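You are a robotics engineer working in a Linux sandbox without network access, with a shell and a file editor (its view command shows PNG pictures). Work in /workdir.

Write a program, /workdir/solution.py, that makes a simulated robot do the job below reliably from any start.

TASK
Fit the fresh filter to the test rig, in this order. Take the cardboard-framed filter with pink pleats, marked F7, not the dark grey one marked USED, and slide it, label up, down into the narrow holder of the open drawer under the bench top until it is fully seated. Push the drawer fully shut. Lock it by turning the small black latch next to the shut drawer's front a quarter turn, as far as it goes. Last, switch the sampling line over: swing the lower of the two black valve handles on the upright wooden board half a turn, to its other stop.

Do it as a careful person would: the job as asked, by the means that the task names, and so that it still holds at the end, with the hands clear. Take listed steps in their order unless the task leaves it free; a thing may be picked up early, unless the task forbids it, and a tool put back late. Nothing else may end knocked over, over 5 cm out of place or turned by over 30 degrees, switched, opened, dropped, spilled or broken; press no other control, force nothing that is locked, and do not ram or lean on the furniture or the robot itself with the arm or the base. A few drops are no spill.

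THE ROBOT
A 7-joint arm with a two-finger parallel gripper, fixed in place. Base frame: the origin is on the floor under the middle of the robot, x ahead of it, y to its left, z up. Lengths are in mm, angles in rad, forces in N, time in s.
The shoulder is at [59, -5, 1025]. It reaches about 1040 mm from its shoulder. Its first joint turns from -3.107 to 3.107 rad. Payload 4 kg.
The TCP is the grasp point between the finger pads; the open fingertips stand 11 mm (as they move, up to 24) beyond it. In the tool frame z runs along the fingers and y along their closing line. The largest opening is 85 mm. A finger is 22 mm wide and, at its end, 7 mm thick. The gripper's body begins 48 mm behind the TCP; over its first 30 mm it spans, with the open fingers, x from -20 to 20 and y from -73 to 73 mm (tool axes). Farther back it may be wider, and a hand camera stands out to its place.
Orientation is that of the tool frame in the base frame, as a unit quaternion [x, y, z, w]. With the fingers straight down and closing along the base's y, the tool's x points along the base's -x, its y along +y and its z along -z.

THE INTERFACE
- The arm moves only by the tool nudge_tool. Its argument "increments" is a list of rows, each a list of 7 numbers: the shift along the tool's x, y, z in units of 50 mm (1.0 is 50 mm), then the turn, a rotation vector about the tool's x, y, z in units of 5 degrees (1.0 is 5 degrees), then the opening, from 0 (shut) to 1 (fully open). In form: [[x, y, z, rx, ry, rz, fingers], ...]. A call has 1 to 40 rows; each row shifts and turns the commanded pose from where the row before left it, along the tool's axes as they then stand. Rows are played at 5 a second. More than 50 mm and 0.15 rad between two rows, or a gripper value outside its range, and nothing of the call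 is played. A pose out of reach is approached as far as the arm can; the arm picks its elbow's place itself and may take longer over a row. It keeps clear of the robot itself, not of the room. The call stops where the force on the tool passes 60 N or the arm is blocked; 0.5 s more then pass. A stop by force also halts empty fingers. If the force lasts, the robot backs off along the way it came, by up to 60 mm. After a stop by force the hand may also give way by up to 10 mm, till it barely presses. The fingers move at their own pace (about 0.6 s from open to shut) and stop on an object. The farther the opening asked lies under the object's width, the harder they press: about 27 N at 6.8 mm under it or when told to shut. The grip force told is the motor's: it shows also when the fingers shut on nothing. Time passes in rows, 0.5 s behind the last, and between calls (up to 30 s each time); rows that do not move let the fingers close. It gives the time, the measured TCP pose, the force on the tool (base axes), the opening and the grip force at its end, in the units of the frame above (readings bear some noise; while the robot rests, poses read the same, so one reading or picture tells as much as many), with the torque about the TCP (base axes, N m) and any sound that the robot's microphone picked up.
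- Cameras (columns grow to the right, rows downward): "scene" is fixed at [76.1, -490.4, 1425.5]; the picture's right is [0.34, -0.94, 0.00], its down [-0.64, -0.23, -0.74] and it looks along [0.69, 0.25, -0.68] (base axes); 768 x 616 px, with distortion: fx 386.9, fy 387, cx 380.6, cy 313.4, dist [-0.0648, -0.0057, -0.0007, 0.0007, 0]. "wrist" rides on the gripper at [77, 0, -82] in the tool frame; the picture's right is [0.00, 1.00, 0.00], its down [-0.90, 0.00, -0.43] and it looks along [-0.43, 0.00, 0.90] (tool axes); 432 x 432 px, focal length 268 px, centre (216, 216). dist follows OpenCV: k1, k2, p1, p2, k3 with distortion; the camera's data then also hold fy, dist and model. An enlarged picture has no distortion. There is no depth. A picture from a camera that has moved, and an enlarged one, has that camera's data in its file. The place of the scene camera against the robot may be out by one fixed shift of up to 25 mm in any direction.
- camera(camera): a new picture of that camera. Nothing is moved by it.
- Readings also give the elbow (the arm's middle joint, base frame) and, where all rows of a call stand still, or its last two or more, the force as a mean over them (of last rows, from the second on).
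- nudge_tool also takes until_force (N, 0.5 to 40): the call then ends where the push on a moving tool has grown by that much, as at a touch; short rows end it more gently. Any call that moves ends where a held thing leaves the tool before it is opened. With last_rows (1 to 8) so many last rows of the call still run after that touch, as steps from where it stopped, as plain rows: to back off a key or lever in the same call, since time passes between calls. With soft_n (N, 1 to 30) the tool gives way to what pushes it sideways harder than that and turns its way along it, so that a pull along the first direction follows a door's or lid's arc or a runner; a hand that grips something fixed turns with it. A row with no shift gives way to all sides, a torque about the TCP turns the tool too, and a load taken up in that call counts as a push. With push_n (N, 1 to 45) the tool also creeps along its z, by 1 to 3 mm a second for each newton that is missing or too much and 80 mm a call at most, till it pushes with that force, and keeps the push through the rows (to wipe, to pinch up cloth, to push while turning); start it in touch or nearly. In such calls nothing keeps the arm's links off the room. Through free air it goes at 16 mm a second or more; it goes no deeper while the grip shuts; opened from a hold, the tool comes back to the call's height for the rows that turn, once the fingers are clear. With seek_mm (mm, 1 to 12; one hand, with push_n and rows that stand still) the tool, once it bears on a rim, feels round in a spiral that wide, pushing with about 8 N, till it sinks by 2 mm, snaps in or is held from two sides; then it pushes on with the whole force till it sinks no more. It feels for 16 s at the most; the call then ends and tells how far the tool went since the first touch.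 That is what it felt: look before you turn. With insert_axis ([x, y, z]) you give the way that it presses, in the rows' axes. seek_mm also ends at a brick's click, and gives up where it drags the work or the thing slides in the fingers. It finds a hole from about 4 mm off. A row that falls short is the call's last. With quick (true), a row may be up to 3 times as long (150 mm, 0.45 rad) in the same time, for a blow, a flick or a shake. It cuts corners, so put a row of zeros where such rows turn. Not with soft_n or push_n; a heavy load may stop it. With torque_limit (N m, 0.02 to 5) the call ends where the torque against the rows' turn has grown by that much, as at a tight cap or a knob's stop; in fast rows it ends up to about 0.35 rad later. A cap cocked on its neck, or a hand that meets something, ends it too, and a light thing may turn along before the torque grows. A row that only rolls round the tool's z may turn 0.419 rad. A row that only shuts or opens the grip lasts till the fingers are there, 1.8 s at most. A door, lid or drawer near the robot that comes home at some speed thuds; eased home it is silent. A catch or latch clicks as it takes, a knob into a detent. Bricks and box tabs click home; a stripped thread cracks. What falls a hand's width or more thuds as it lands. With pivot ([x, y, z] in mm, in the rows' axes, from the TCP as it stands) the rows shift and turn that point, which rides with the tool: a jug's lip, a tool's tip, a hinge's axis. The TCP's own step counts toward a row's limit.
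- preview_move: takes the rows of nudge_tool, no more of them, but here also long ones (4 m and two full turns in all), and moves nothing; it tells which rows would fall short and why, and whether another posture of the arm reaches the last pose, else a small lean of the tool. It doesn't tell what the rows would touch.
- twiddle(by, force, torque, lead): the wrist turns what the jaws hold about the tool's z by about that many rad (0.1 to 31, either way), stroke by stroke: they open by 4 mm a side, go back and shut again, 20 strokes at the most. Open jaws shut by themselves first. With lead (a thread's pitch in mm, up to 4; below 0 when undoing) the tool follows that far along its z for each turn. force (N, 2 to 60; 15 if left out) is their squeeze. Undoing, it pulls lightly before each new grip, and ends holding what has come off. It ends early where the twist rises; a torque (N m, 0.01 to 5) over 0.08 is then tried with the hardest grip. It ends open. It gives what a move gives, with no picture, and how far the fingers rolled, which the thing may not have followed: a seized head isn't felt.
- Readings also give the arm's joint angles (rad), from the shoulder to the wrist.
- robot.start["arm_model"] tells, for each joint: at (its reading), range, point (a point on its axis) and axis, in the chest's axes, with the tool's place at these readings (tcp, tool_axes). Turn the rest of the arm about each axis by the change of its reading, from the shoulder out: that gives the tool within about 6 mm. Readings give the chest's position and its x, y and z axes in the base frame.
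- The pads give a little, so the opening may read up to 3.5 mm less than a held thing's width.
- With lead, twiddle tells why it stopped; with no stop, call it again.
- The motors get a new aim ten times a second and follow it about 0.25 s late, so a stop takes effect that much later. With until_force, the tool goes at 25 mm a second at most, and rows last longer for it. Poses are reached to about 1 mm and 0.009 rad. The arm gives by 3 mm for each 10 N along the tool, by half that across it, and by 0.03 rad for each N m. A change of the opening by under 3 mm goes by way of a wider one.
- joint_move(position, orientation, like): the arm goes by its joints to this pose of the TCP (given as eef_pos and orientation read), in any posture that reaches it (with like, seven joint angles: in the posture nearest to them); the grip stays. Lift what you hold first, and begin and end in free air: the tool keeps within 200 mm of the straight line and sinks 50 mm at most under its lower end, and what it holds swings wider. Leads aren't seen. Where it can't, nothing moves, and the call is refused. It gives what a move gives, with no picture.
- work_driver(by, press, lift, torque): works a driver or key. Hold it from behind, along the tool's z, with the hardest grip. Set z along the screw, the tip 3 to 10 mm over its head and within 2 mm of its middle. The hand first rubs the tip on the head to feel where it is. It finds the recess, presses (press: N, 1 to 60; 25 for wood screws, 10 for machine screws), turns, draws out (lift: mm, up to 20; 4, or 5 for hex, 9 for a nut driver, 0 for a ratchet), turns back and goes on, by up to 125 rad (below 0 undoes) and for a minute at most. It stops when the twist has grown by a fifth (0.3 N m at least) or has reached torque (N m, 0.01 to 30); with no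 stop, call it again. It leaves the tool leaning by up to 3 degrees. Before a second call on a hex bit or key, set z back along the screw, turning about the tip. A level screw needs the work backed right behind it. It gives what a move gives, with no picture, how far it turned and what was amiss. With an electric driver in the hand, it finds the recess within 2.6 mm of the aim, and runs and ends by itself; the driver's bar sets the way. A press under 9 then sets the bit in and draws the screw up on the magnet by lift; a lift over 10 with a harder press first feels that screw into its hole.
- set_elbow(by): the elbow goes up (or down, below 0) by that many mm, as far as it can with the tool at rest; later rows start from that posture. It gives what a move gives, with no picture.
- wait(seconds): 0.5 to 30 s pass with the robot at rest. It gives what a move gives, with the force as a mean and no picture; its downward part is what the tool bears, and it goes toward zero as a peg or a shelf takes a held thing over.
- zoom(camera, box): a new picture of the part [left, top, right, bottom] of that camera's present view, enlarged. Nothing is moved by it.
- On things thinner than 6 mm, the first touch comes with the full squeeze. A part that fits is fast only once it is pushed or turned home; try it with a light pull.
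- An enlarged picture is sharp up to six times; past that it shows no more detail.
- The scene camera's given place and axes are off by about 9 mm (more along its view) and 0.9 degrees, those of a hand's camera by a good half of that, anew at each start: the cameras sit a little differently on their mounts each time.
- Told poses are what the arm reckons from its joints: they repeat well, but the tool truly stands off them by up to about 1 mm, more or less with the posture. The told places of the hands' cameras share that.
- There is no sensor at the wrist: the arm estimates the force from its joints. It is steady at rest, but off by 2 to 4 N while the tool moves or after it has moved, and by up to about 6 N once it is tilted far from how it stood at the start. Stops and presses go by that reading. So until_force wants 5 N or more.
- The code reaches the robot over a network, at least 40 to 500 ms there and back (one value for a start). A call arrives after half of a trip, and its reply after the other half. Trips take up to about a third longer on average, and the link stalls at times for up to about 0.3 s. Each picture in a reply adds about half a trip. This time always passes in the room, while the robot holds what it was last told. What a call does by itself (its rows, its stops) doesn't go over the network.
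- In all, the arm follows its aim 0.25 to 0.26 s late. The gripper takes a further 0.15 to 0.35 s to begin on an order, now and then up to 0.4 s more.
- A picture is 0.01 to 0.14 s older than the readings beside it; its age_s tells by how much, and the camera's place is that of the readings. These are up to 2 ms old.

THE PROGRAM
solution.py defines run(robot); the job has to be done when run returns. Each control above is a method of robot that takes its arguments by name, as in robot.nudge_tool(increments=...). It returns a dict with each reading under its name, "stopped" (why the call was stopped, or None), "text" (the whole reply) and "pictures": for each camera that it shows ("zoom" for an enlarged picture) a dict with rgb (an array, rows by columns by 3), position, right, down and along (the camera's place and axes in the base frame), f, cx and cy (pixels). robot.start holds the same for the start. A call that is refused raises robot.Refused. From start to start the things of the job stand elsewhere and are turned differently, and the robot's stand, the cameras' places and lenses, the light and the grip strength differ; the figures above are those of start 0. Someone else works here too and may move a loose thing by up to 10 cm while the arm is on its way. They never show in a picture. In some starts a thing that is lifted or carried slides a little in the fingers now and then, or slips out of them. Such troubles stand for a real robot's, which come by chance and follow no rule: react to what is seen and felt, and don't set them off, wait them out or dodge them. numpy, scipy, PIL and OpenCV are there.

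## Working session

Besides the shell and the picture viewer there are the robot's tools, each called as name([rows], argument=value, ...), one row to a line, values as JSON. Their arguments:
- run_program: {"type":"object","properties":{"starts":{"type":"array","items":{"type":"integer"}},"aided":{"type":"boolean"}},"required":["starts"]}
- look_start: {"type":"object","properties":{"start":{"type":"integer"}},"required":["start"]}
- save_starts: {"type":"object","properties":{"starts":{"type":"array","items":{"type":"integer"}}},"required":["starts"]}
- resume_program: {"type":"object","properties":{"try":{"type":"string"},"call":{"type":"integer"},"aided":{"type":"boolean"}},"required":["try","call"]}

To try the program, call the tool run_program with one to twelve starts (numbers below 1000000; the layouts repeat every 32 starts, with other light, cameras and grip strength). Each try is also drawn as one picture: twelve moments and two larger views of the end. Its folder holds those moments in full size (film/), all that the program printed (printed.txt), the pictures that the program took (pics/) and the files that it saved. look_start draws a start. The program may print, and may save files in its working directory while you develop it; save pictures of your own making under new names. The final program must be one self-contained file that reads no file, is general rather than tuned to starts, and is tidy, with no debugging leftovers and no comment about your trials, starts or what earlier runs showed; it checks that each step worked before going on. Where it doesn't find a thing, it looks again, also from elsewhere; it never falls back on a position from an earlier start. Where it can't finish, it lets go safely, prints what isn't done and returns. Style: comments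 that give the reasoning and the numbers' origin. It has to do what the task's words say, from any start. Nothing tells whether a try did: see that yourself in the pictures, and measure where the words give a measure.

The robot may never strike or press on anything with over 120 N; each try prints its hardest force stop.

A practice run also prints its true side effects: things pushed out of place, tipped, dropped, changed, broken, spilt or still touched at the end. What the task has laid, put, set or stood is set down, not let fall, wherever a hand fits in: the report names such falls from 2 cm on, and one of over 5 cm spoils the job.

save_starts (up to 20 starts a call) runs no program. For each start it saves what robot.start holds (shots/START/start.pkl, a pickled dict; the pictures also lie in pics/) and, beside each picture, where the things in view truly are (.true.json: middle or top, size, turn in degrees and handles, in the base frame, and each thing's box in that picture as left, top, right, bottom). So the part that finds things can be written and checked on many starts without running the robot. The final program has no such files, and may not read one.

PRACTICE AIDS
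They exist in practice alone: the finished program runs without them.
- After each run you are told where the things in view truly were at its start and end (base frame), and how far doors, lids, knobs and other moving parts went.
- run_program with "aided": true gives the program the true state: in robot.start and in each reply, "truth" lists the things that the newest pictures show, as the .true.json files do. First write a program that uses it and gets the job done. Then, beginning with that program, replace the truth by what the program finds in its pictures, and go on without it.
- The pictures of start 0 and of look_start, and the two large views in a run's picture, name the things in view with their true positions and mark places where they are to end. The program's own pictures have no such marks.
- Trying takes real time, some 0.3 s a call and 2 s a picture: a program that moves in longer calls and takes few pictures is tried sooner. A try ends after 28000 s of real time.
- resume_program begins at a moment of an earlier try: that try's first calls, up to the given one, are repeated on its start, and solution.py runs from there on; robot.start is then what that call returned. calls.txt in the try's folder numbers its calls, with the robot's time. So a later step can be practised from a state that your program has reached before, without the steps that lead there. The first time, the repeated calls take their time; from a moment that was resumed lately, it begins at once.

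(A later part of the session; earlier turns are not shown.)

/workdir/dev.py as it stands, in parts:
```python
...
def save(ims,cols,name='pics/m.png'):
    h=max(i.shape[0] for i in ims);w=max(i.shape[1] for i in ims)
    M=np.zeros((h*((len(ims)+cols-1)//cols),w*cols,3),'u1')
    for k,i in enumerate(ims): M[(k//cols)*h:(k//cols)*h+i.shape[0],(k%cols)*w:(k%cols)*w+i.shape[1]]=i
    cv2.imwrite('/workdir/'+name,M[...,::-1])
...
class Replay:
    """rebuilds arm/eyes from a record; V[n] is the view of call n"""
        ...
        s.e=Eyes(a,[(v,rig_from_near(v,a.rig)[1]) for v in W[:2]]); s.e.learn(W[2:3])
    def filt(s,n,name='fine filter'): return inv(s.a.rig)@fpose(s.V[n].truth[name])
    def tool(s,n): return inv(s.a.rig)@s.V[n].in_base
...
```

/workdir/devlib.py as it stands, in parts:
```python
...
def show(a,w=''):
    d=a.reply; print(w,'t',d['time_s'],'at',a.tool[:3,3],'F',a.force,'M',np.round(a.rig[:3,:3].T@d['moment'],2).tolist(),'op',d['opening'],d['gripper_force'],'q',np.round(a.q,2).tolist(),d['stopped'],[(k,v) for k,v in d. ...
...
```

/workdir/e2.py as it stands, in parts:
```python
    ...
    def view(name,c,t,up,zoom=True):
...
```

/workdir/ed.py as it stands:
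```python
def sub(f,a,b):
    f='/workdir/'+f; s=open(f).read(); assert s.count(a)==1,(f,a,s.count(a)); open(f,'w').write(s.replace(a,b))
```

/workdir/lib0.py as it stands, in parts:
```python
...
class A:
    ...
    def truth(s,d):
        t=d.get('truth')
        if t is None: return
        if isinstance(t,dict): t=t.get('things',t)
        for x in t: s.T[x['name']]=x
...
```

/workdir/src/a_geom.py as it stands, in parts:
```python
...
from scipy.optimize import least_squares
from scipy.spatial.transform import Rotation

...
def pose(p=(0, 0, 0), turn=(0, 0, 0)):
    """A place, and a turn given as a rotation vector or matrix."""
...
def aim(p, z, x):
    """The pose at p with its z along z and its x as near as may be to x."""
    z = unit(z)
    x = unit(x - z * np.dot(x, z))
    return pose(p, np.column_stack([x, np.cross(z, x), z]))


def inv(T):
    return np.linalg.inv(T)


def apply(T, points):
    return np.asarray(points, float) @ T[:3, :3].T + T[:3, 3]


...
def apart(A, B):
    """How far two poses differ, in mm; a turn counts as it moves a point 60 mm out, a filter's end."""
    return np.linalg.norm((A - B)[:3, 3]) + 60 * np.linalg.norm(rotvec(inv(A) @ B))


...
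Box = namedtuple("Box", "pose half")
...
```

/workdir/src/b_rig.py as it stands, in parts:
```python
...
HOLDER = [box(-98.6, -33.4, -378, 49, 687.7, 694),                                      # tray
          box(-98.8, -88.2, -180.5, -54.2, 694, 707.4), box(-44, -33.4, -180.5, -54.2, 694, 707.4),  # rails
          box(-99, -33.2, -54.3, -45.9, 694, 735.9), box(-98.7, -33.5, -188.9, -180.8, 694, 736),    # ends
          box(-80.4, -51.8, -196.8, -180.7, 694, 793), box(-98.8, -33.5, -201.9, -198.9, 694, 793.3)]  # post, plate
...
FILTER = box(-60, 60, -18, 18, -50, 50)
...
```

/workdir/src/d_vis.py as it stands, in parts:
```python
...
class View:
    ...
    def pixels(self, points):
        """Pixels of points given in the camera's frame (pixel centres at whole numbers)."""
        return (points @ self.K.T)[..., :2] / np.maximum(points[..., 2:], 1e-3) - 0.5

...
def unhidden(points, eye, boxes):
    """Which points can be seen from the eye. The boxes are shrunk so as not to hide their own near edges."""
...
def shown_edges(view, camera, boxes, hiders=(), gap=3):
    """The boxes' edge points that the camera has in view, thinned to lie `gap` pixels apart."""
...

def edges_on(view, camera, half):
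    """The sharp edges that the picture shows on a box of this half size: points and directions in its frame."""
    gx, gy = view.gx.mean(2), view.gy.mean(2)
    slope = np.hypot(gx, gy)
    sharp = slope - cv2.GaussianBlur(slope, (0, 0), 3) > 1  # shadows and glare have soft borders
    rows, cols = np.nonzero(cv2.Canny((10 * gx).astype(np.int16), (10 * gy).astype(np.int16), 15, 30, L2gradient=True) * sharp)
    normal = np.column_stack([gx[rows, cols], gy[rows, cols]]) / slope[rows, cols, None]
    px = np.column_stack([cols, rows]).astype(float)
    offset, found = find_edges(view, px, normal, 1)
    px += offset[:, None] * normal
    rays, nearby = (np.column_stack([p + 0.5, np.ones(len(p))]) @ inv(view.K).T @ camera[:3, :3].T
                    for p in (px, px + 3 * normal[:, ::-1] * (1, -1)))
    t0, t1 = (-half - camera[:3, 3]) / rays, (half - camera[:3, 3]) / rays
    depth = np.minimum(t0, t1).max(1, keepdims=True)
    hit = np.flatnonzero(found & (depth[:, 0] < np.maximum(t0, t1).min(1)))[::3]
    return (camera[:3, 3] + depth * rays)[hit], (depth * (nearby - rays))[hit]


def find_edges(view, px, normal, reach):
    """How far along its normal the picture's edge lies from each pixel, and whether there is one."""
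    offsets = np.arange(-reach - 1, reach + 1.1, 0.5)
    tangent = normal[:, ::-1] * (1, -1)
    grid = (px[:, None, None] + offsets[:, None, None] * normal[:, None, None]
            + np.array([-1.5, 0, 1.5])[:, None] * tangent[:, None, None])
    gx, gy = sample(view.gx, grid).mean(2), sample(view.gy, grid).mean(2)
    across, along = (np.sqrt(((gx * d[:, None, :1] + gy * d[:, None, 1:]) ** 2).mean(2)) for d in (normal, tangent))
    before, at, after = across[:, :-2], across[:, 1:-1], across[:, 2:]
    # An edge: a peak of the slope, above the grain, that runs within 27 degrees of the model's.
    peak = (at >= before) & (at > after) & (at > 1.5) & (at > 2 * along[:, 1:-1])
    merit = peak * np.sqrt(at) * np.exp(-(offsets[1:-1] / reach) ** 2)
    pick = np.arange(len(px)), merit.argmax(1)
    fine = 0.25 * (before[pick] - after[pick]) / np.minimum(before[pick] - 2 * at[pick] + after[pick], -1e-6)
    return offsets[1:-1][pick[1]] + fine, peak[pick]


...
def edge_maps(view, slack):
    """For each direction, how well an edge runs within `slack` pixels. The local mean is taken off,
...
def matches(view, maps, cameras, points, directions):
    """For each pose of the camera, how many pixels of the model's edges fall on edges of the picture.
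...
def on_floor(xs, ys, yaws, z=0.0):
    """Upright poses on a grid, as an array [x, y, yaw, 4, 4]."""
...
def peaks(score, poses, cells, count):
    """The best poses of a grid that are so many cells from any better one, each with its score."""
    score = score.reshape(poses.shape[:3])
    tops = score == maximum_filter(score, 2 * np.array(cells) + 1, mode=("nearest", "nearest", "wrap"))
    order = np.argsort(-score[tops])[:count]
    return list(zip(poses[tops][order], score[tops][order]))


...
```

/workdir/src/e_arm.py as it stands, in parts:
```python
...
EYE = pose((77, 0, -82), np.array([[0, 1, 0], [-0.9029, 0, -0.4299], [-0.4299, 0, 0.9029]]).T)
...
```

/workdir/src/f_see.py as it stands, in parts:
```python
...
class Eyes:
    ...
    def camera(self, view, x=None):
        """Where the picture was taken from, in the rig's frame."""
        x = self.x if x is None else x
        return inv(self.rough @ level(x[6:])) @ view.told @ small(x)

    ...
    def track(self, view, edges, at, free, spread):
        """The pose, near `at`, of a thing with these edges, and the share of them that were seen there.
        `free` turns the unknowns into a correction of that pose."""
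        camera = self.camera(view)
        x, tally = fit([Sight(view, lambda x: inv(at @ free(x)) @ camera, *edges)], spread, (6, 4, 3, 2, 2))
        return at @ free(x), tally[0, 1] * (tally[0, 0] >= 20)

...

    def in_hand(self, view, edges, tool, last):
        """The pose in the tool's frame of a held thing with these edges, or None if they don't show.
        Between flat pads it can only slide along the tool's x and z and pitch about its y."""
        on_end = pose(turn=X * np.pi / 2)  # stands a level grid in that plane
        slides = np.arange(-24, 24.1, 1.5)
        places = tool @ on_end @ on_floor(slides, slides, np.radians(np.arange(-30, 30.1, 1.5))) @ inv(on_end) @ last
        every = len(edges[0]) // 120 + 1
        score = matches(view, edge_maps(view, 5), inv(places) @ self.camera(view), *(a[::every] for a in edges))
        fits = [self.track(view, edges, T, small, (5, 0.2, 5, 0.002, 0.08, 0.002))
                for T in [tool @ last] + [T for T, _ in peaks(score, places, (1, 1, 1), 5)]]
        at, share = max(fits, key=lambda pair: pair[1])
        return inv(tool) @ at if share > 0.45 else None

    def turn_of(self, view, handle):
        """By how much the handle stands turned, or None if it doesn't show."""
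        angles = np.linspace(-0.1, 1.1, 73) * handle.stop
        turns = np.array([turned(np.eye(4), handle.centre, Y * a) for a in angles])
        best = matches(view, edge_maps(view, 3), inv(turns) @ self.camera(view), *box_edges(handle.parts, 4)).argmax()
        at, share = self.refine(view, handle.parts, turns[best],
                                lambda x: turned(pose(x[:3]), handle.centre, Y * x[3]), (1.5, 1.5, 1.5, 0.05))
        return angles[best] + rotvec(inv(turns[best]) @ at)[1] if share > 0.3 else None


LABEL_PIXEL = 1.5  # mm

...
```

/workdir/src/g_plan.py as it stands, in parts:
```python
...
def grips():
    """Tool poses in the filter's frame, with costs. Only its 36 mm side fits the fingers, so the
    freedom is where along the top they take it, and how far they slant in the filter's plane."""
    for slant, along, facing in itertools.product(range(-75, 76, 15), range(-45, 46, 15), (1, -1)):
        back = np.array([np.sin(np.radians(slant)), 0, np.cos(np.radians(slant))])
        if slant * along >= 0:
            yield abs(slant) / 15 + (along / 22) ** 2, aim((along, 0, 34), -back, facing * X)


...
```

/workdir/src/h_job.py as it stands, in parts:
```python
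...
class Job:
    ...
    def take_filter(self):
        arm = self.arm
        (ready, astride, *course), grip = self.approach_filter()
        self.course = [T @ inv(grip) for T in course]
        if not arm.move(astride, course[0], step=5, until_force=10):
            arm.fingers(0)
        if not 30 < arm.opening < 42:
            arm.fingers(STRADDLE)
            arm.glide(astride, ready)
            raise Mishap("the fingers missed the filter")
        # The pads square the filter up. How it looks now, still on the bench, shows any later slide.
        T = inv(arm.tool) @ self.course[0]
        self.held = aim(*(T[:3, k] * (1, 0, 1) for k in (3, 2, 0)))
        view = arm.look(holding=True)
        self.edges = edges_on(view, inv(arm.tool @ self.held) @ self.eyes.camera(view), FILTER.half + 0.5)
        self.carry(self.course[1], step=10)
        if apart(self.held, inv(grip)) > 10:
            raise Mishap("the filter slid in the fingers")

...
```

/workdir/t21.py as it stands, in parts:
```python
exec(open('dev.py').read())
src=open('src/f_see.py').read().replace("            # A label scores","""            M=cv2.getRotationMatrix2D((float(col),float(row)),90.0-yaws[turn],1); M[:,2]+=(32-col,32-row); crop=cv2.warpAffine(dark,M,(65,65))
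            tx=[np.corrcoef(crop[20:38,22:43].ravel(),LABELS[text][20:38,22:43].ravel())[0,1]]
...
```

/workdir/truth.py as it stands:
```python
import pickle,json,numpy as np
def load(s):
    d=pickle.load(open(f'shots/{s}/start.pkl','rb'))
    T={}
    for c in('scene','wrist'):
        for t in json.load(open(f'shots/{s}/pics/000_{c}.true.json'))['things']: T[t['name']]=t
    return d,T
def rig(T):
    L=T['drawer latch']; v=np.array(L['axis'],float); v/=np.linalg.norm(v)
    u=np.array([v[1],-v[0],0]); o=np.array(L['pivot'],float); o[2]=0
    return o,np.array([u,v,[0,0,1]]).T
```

View /workdir/runs/011_start10/film.png

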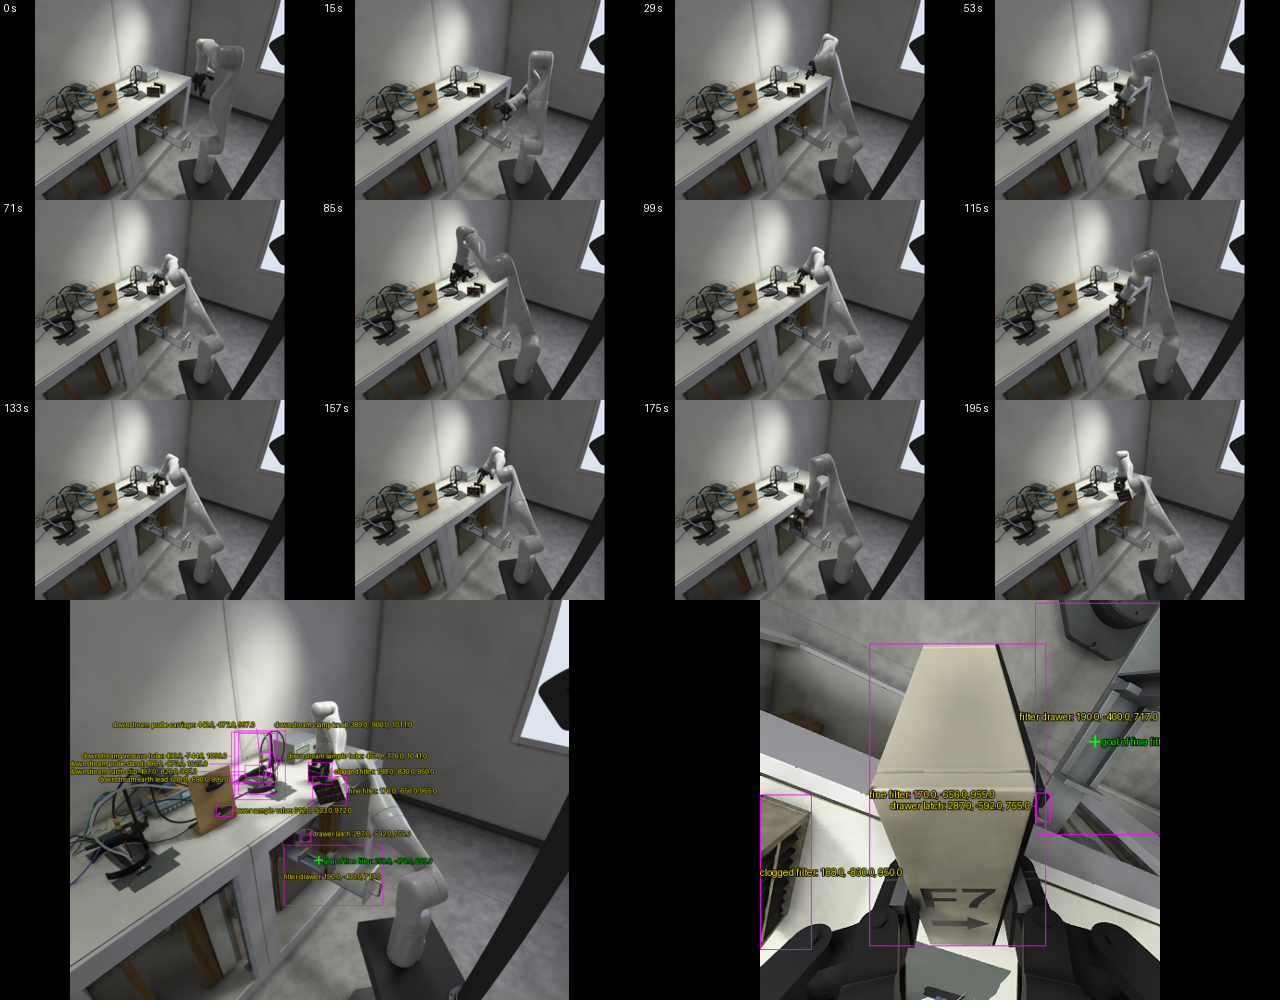

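```bash
cd /workdir; cat > t23.py <<'E'
exec(open('dev.py').read())
r=Replay('runs/011_start10'); ims=[]
v=r.V[15]; G=inv(r.tool(17))@r.filt(23); G=inv(r.tool(23))@r.filt(23); E=edges_on(v,inv(r.tool(15)@G)@r.e.camera(v),FILTER.half+.5); print(len(E[0]))
for n in (15,19,23,25,70,78):
    v=r.V[n]; im=(255*(v.rgb/255)**.7).astype('u1'); px=v.pixels(apply(inv(r.e.camera(v))@r.tool(n)@G,E[0])).round().astype(int); im[px[:,1].clip(0,431),px[:,0].clip(0,431)]=(0,255,0); ims.append(im)
    print(n,r.e.track(v,E,r.tool(n)@G,small,(5,0.2,5,.002,.08,.002))[1])
save(ims,3)
E
python3 t23.py; sed -n '/labels/,$p' runs/011_start13/log.txt | head -48 | cut -c1-170 | grep -v -E "joint|camera|learn|^go"
```

```text
835
15 1.0
19 0.8275449101796407
23 0.6910179640718563
25 0.34970059880239523
70 0.25389221556886227
78 0.11976047904191617
labels {'F7': '[-254.3   68.3  950. ] r[  0.    0.  -44.2]', 'USED': '[-58.4  86.5 950. ] r[ 0.   0.  90.2]'} TRUE [-254.6   69.4  950. ] r[  0.   0. -44.] tilt 0
  #7 nudge 2 t26 [-109.2  -94.3 1152.5] F [ 1.3 -2.9 -2. ] op 52.3  
labels {'F7': '[-255.2   68.8  950. ] r[  0.    0.  -43.9]'} TRUE [-254.6   69.4  950. ] r[  0.   0. -44.] tilt 0
  #10 nudge 20 t41 [-255.2   68.   982.5] F [0.8 0.4 0.9] op 52.3  
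  #11 nudge 2 t44 [-254.8   68.   983.1] F [ 0.7 -0.   0.6] op 35.9  
  #13 nudge 3 t46 [-255.1   68.3 1002.2] F [ 1.1 -0.3 -1.1] op 35.9  
in_hand moved [  0.4   0.3 -16.2] r[-0.1 -0.1 -0.1] at [-255.3   68.7  952.9] r[ -0.2   0.  -44.3] TRUE [-255.3   68.6  953. ] r[  0.   0. -44.] tilt 0
TROUBLE the filter slid in the fingers
  #15 nudge 2 t48 [-254.7   68.8 1019.7] F [ 0.7 -0.3 -1.8] op 35.9  
  #16 nudge 8 t51 [-254.6   69.1 1000.1] F [ 1.9 -1.3  0.3] op 35.9  stopped in row 8: the force on the tool changed by as much as was aske
  #17 nudge 2 t53 [-254.7   69.1 1000.1] F [ 1.6 -1.1 -0.4] op 51.9  
  #18 nudge 6 t55 [-255.    68.9 1109.3] F [ 1.1 -1.1 -1.9] op 51.9  
  #19 nudge 2 t57 [-255.    68.8 1109.4] F [ 1.2 -1.2 -1.3] op 84.6  
labels {'F7': '[-254.9   68.4  950. ] r[  0.    0.  -44.4]', 'USED': '[-58.4  87.6 950. ] r[ 0.  0. 90.]'} TRUE [-254.6   69.3  950. ] r[  0.   0. -44.] tilt 0
  #22 nudge 2 t66 [ -35.6  -37.7 1152.3] F [ 0.3 -0.3 -1.7] op 51.9  
labels {'F7': '[-254.5   68.6  950. ] r[  0.    0.  -43.6]'} TRUE [-254.6   69.3  950. ] r[  0.   0. -44.] tilt 0
  #25 nudge 19 t80 [-255.3   68.5  983.8] F [-0.5 -1.3 -1. ] op 51.9  
  #26 nudge 2 t81 [-255.2   68.5  984.3] F [-0.1 -1.7 -0.9] op 35.9  
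  #28 nudge 3 t84 [-254.1   68.4 1003.9] F [ 1.3 -0.7 -1.2] op 35.9  
in_hand moved [-0.2 -0.2 -0.2] r[ 0.1 -0.2  0. ] at [-254.3   68.2  969.4] r[ -0.    0.2 -43.7] TRUE [-255.3   68.6  969. ] r[  0.   0. -44.] tilt 0
  #30 nudge 15 t89 [ -65.5 -104.6  954.8] F [ 1.6  0.1 -0.9] op 35.9  
in_hand moved [ 0.8 -0.2  0.7] r[ 0.1 -0.   0. ] at [ -65.7 -105.5  921. ] r[  0.4  -0.4 -89.8] TRUE [ -65.7 -105.3  921. ] r[  0.   0. -90.] tilt 0
  #32 nudge 7 t92 [ -66.9 -105.2  832.6] F [ 0.3 -0.6 -0.5] op 35.9  
in_hand moved [-0.4  0.2  0.5] r[-0.1  0.1 -0. ] at [ -67.2 -105.5  799.3] r[  0.1   0.4 -90.2] TRUE [ -67.1 -105.3  799. ] r[  0.   0. -90.] tilt 0
  #34 nudge 2 t95 [ -65.8 -116.7  830.5] F [ 1.1 -0.5 -0.7] op 35.9  
in_hand moved [-0.1  0.2 -0.8] r[-0.1  0.  -0. ] at [ -65.9 -117.2  796.4] r[ -0.2  -0.1 -90.1] TRUE [ -65.7 -116.6  796. ] r[  0.   0. -90.] tilt 0
  #36 nudge 15 t100 [ -66.1 -115.4  779.4] F [ 1.1 -2.8  0.8] op 35.9  stopped in row 15: the force on the tool changed by as much as was ask
in_hand moved [ 0.2 -0.2 -0. ] r[0.1 0.1 0. ] at [ -66.3 -116.1  745.3] r[  0.   -0.  -90.1] TRUE [ -66.4 -115.9  745. ] r[  0.   0. -90.] tilt 0
proud 0.8
  #38 nudge 2 t103 [ -65.8 -116.1  779.6] F [ 1.7 -1.3  0.8] op 51.9  
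```

View /workdir/pics/m.png

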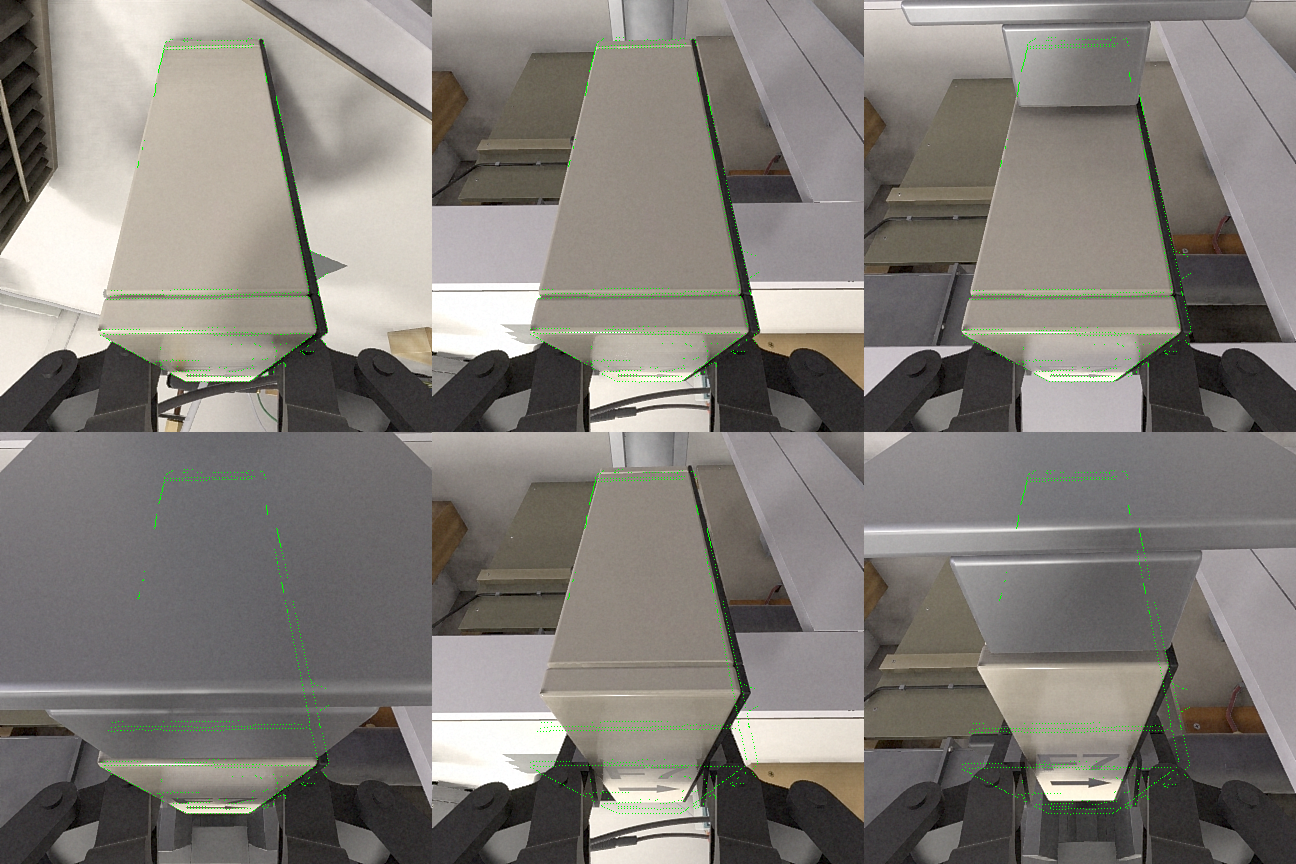

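```bash
cd /workdir; python3 - <<'E'
from ed import sub
s=open('src/d_vis.py').read()
i=s.index("def edges_on("); j=s.index("def find_edges(")
s=s[:i]+'''def edges_on(view, camera, body):
    """The sharp edges that the picture shows on a box about the origin, as points and directions."""
    gx, gy = view.gx.mean(2), view.gy.mean(2)
    slope = np.hypot(gx, gy)
    sharp = slope - cv2.GaussianBlur(slope, (0, 0), 3) > 1  # shadows and glare have soft borders
    thin = cv2.Canny((10 * gx).astype(np.int16), (10 * gy).astype(np.int16), 15, 30, L2gradient=True)
    rows, cols = np.nonzero(thin * sharp)
    normal = np.column_stack([gx[rows, cols], gy[rows, cols]]) / slope[rows, cols, None]
    px = np.column_stack([cols, rows]).astype(float)
    offset, found = find_edges(view, px, normal, 1)
    px += offset[:, None] * normal
    rays, nearby = (np.column_stack([p + 0.5, np.ones(len(p))]) @ inv(view.K).T @ camera[:3, :3].T
                    for p in (px, px + 3 * normal[:, ::-1] * (1, -1)))
    eye = camera[:3, 3]
    enter, leave = np.sort([(side * (body.half + 0.7) - eye) / rays for side in (-1, 1)], axis=0)
    # Depth is ill told on a face seen at under 15 degrees, but well along the box's own edges.
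    steep = np.abs(rays[np.arange(len(rays)), enter.argmax(1)]) > 0.26 * np.linalg.norm(rays, axis=1)
    rims = apply(inv(camera), shown_edges(view, camera, [body], gap=1)[0])
    off, nearest = KDTree(view.pixels(rims)).query(px)
    depth = np.where(off < 5, rims[nearest, 2], enter.max(1) + 0.7)[:, None]
    keep = np.flatnonzero(found & (enter.max(1) < leave.min(1)) & (steep | (off < 5)))[::3]
    return (eye + depth * rays)[keep], (depth * (nearby - rays))[keep]


'''+s[j:]
open('src/d_vis.py','w').write(s)
sub('src/a_geom.py',"from scipy.spatial.transform","from scipy.spatial import KDTree\nfrom scipy.spatial.transform")
s=open('src/f_see.py').read()
i=s.index("    def in_hand("); j=s.index("    def turn_of(")
s=s[:i]+'''    def in_hand(self, view, edges, tool, last):
        """The pose in the tool's frame of a held thing with these edges, or None if they don't show.
        Between flat pads it can only slide along the tool's x and z and pitch about its y."""
        camera = self.camera(view)
        # The holder's post may stand right before the lens; its place is good to 1.5 mm.
        shown = unhidden(apply(tool @ last, edges[0]), camera[:3, 3], [Box(b.pose, b.half + 2) for b in HOLDER])
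        edges = [a[shown] for a in edges]
        if shown.sum() < 40:
            return None
        on_end = pose(turn=X * np.pi / 2)  # stands a level grid in that plane
        slides = np.arange(-27, 27.1, 1.5)
        places = tool @ on_end @ on_floor(slides, slides, np.radians(np.arange(-30, 30.1, 1.5))) @ inv(on_end) @ last
        every = shown.sum() // 120 + 1
        score = matches(view, edge_maps(view, 5), inv(places) @ camera, *(a[::every] for a in edges))
        fits = []
        for at in [tool @ last] + [T for T, _ in peaks(score, places, (1, 1, 1), 5)]:
            for _ in range(2):
                at, share = self.track(view, edges, at, small, (5, 0.2, 5, 0.002, 0.08, 0.002))
            # A slide has to show clearly: it must explain a tenth more of the edges than staying put.
            fits.append((share - 0.1 * (apart(at, tool @ last) > 3), at))
        share, at = max(fits, key=lambda pair: pair[0])
        return inv(tool) @ at if share > 0.4 else None

'''+s[j:]
open('src/f_see.py','w').write(s)
sub('src/h_job.py',"FILTER.half + 0.5)","FILTER)")
sub('src/g_plan.py','''        if slant * along >= 0:
            yield abs(slant) / 15 + (along / 22) ** 2, aim((along, 0, 34), -back, facing * X)
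''','''        grip = aim((along, 0, 34), -back, facing * X)  # the 37 mm pads lie wholly on the frame
        # The camera should look well down on the label, to see the filter slide.
        blind = max(0, 110 - (grip @ EYE)[2, 3]) / 20
        if slant * along >= 0:
            yield abs(slant) / 15 + (along / 22) ** 2 + blind, grip
''')
E
cat > t24.py <<'E'
exec(open('dev.py').read())
# in-hand tracking against the truth, over all recorded holds
def one(path):
    r=Replay(path); out=[]; E=None
    for n,v in r.V.items():
        if not 30<v.opening<38: E=None; continue
        if 'fine filter' not in v.truth: continue
        tool=r.tool(n); F=r.filt(n); tilt=v.truth['fine filter'].get('tilt')
        if E is None:
            T=inv(tool)@F
            G=aim(*(T[:3,k]*(1,0,1) for k in (3,2,0))); E=edges_on(v,inv(tool@G)@r.e.camera(v),FILTER); out.append('|%d'%len(E[0])); continue
        H=r.e.in_hand(v,E,tool,G)
        if H is None: out.append('None'); continue
        shown=unhidden(apply(tool@H,E[0]),r.e.camera(v)[:3,3],[Box(b.pose,b.half+2) for b in HOLDER])
        sh=r.e.track(v,[a[shown] for a in E],tool@H,small,[.1]*3+[.001]*3)[1]
        d=(inv(F)@tool@H); out.append('%.1f,%.1f t%.0f/%d s%.2f'%(d[0,3],d[2,3],np.degrees(np.arccos((tool@H)[2,2])),tilt,sh)); G=H
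    return path[5:]+' '+'  '.join(out)
from multiprocessing import Pool
with Pool() as p: print('\n'.join(p.map(one,[q for a in sys.argv[1:] for q in sorted(glob.glob('runs/'+a))])))
E
python3 t24.py '011_*'
```

```text
011_start10 |829  0.6,-0.3 t8/8 s0.92  -0.8,0.4 t0/0 s0.85  0.1,0.5 t0/0 s0.88  -0.1,-0.2 t0/0 s0.86  -0.1,0.0 t0/0 s0.82  |790  -1.2,-0.5 t8/9 s0.97  -1.1,-0.0 t0/1 s0.90  -0.4,-0.5 t0/1 s0.91  -1.0,-0.2 t0/0 s0.91  -0.8,-0.3 t0/0 s0.83  |779  -0.2,0.2 t8/7 s0.92  0.2,2.2 t4/3 s0.71  0.4,-4.8 t2/1 s0.54  -0.2,1.8 t1/1 s0.68  0.0,1.6 t0/0 s0.69  1.0,0.3 t0/0 s0.44  0.4,-0.0 t0/0 s0.64
011_start11 |742  -0.3,-0.1 t0/0 s0.94  -0.8,0.6 t0/0 s0.79  0.2,0.0 t0/0 s0.82  0.2,0.5 t0/0 s0.80  -0.7,0.2 t0/0 s0.79
011_start12 |606  0.2,1.1 t14/13 s0.92  -0.5,0.9 t0/1 s0.84  -0.6,0.1 t0/1 s0.85  -1.1,0.8 t0/1 s0.85  -0.8,0.7 t0/0 s0.85
011_start13 |680  -0.2,-0.1 t0/0 s0.83  |690  0.4,0.4 t0/0 s0.92  -0.3,-0.0 t0/0 s0.79  -0.4,0.3 t0/0 s0.80  -0.0,0.3 t0/0 s0.80  -0.3,0.2 t0/0 s0.83
011_start14 |634  0.4,-0.4 t0/0 s0.94  -0.5,-0.5 t0/1 s0.84  -0.8,-0.9 t0/1 s0.82  -0.8,-0.2 t0/1 s0.82  -1.8,-0.6 t0/0 s0.82
011_start17 |738  0.4,0.1 t8/7 s0.86  -1.4,4.1 t1/1 s0.48  0.7,2.2 t3/4 s0.67  1.2,2.4 t1/1 s0.66  0.2,1.2 t3/3 s0.70  -0.4,1.1 t3/3 s0.70  -0.4,1.3 t1/1 s0.68  0.4,0.9 t1/0 s0.67
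011_start29 |743  0.1,0.4 t14/15 s0.95  0.8,0.6 t0/1 s0.87  0.6,0.9 t1/1 s0.87  0.3,0.2 t0/1 s0.87  0.4,0.8 t0/1 s0.85
011_start5 |575  -0.1,-0.5 t0/1 s0.99  -0.1,0.6 t0/1 s0.89  -0.1,0.2 t0/1 s0.92  -0.5,0.3 t0/1 s0.91  -0.6,0.6 t0/0 s0.92
011_start6 |771  0.2,0.4 t0/0 s0.93  2.8,-0.8 t0/0 s0.73  2.4,0.1 t0/1 s0.72  2.2,-0.4 t0/1 s0.73  2.8,-0.2 t0/0 s0.72
011_start7 |569  -0.2,-0.0 t0/0 s0.98  -1.2,0.6 t0/1 s0.84  -0.5,0.1 t1/1 s0.89  -0.7,0.2 t1/1 s0.85  -1.3,0.1 t0/0 s0.86
011_start8 |579  -0.5,-0.3 t0/0 s0.96  0.4,0.1 t1/0 s0.86  0.0,0.4 t0/0 s0.86  0.4,-0.4 t0/0 s0.85  0.6,0.5 t1/0 s0.84
011_start9 |685  -0.6,-0.3 t0/0 s0.89  -0.3,-0.3 t0/0 s0.81  0.2,0.1 t0/0 s0.83  0.4,0.1 t1/1 s0.83  -0.1,0.6 t0/0 s0.82
```

```bash
cd /workdir; grep -E "in_hand|stopped" runs/011_start17/log.txt runs/011_start6/log.txt -h | cut -c1-160 | grep -v click; cat > t25.py <<'E'
exec(open('dev.py').read())
ims=[]
for p in sys.argv[1:]:
    r=Replay('runs/'+p); N=[n for n,v in r.V.items() if 30<v.opening<38]
    T=inv(r.tool(N[0]))@r.filt(N[0]); G=aim(*(T[:3,k]*(1,0,1) for k in (3,2,0))); E=edges_on(r.V[N[0]],inv(r.tool(N[0])@G)@r.e.camera(r.V[N[0]]),FILTER)
    for n in (N[0],N[2],N[3]):
        v=r.V[n]; G=r.e.in_hand(v,E,r.tool(n),G); im=(255*(v.rgb/255)**.7).astype('u1'); px=v.pixels(apply(inv(r.e.camera(v))@r.tool(n)@G,E[0])).round().astype(int); im[px[:,1].clip(0,431),px[:,0].clip(0,431)]=(0,255,0); ims.append(im)
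save(ims,3)
E
python3 t25.py 011_start17 011_start6
```

```text
in_hand moved [-0.3  0.4  0.5] r[-0.1 -0.  -0.1] at [-297.6   98.3  972. ] r[ 7.9 -0.8 -8.9] TRUE [-297.5   97.7  972. ] r[ 0.   0.  -8.9] tilt 7
in_hand moved [ 5.  -0.2  4.6] r[ 0.1 -5.5  0. ] at [ -68.3 -110.4  923.4] r[ -4.1  -4.2 -89.9] TRUE [ -68.8 -106.3  916. ] r[  0.    0.  -89.9] tilt 1
in_hand moved [-4.3 -0.3 -4.7] r[ 0.1  2.7 -0. ] at [ -66.4 -102.4  795.4] r[  2.2   2.2 -89.9] TRUE [ -66.  -102.1  793. ] r[  0.    0.  -89.9] tilt 4
in_hand moved [-0.1 -0.3 -0.1] r[0.1 0.3 0. ] at [ -66.2 -117.   796.5] r[  0.3  -0.1 -90.4] TRUE [ -66.  -116.2  794. ] r[ -0.   -0.  -90.9] tilt 1
  #24 nudge 15 t59 [ -65.6 -133.7  821.5] F [ 1.7 -2.3 -1. ] op 35.9  stopped in row 5: the force on the tool changed by as much as was aske
in_hand moved [-0.6 -0.1 -0.4] r[0.  1.5 0. ] at [ -65.9 -116.1  787. ] r[  2.    1.3 -90.2] TRUE [ -65.3 -115.5  785. ] r[  0.    0.  -89.9] tilt 3
in_hand moved [-0.6  0.1 -0.2] r[-0.   0.4 -0. ] at [ -65.9 -116.1  795.7] r[  1.7   1.7 -90.3] TRUE [ -66.  -116.2  794. ] r[  0.    0.  -89.9] tilt 3
in_hand moved [ 0.6 -0.1  0.2] r[ 0.  -0.2  0. ] at [ -66.1 -117.5  797. ] r[ -0.2  -0.4 -90.2] TRUE [ -66.  -117.7  795. ] r[  0.    0.  -89.9] tilt 1
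  #30 nudge 15 t67 [ -65.9 -132.6  782. ] F [ 2.5 -0.9  2. ] op 35.9  stopped in row 15: the force on the tool changed by as much as was ask
in_hand moved [ 0.3  0.  -0.2] r[-0.  -1.1 -0. ] at [ -66.3 -116.8  746.5] r[ -1.   -1.3 -90.1] TRUE [ -66.  -116.2  745. ] r[  0.    0.  -89.9] tilt 0
  #40 nudge 23 t102 [-44.5 -25.9 801.7] F [ 0.7 -3.7  1.8] op 0.0  stopped in row 20: the force on the tool changed by as much as was ask
in_hand moved [ 0.  -0.1 -0.6] r[ 0. -0. -0.] at [-199.4   52.8  970.4] r[   0.    -0.4 -175.4] TRUE [-201.   52.  970.] r[  -0.   -0. -175.] tilt 0
in_hand moved [ 1.4  0.  -5.3] r[ 0. -0. -0.] at [ -65.  -103.2  912.2] r[ 0.1 -0.3 90.3] TRUE [ -66. -104.  913.] r[ 0.  0. 90.] tilt 0
in_hand moved [ 0.2 -0.1 -4.8] r[ 0.  -0.1 -0. ] at [ -67.2 -105.5  794.1] r[ 0.3  0.2 89.8] TRUE [ -68. -106.  794.] r[ 0.  0. 90.] tilt 1
in_hand moved [-0.5 -0.1 -0.5] r[ 0.   0.3 -0. ] at [ -66.  -117.8  796.7] r[ 0.1  0.4 89.7] TRUE [ -67. -118.  797.] r[ 0.  0. 90.] tilt 1
  #23 nudge 15 t74 [ -65.2 -117.9  788.6] F [-0.4  1.2  0.1] op 35.9  stopped in row 15: the force on the tool changed by as much as was ask
in_hand moved [0.4 0.1 0.4] r[-0.  -0.1 -0. ] at [ -64.8 -117.3  744.8] r[ 0.3 -0.2 90. ] TRUE [ -66. -118.  745.] r[ 0.  0. 90.] tilt 0
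  #33 nudge 24 t114 [-45.5 -25.7 804.4] F [ 1.1 -3.9 -0.3] op 0.0  stopped in row 21: the force on the tool changed by as much as was ask
```

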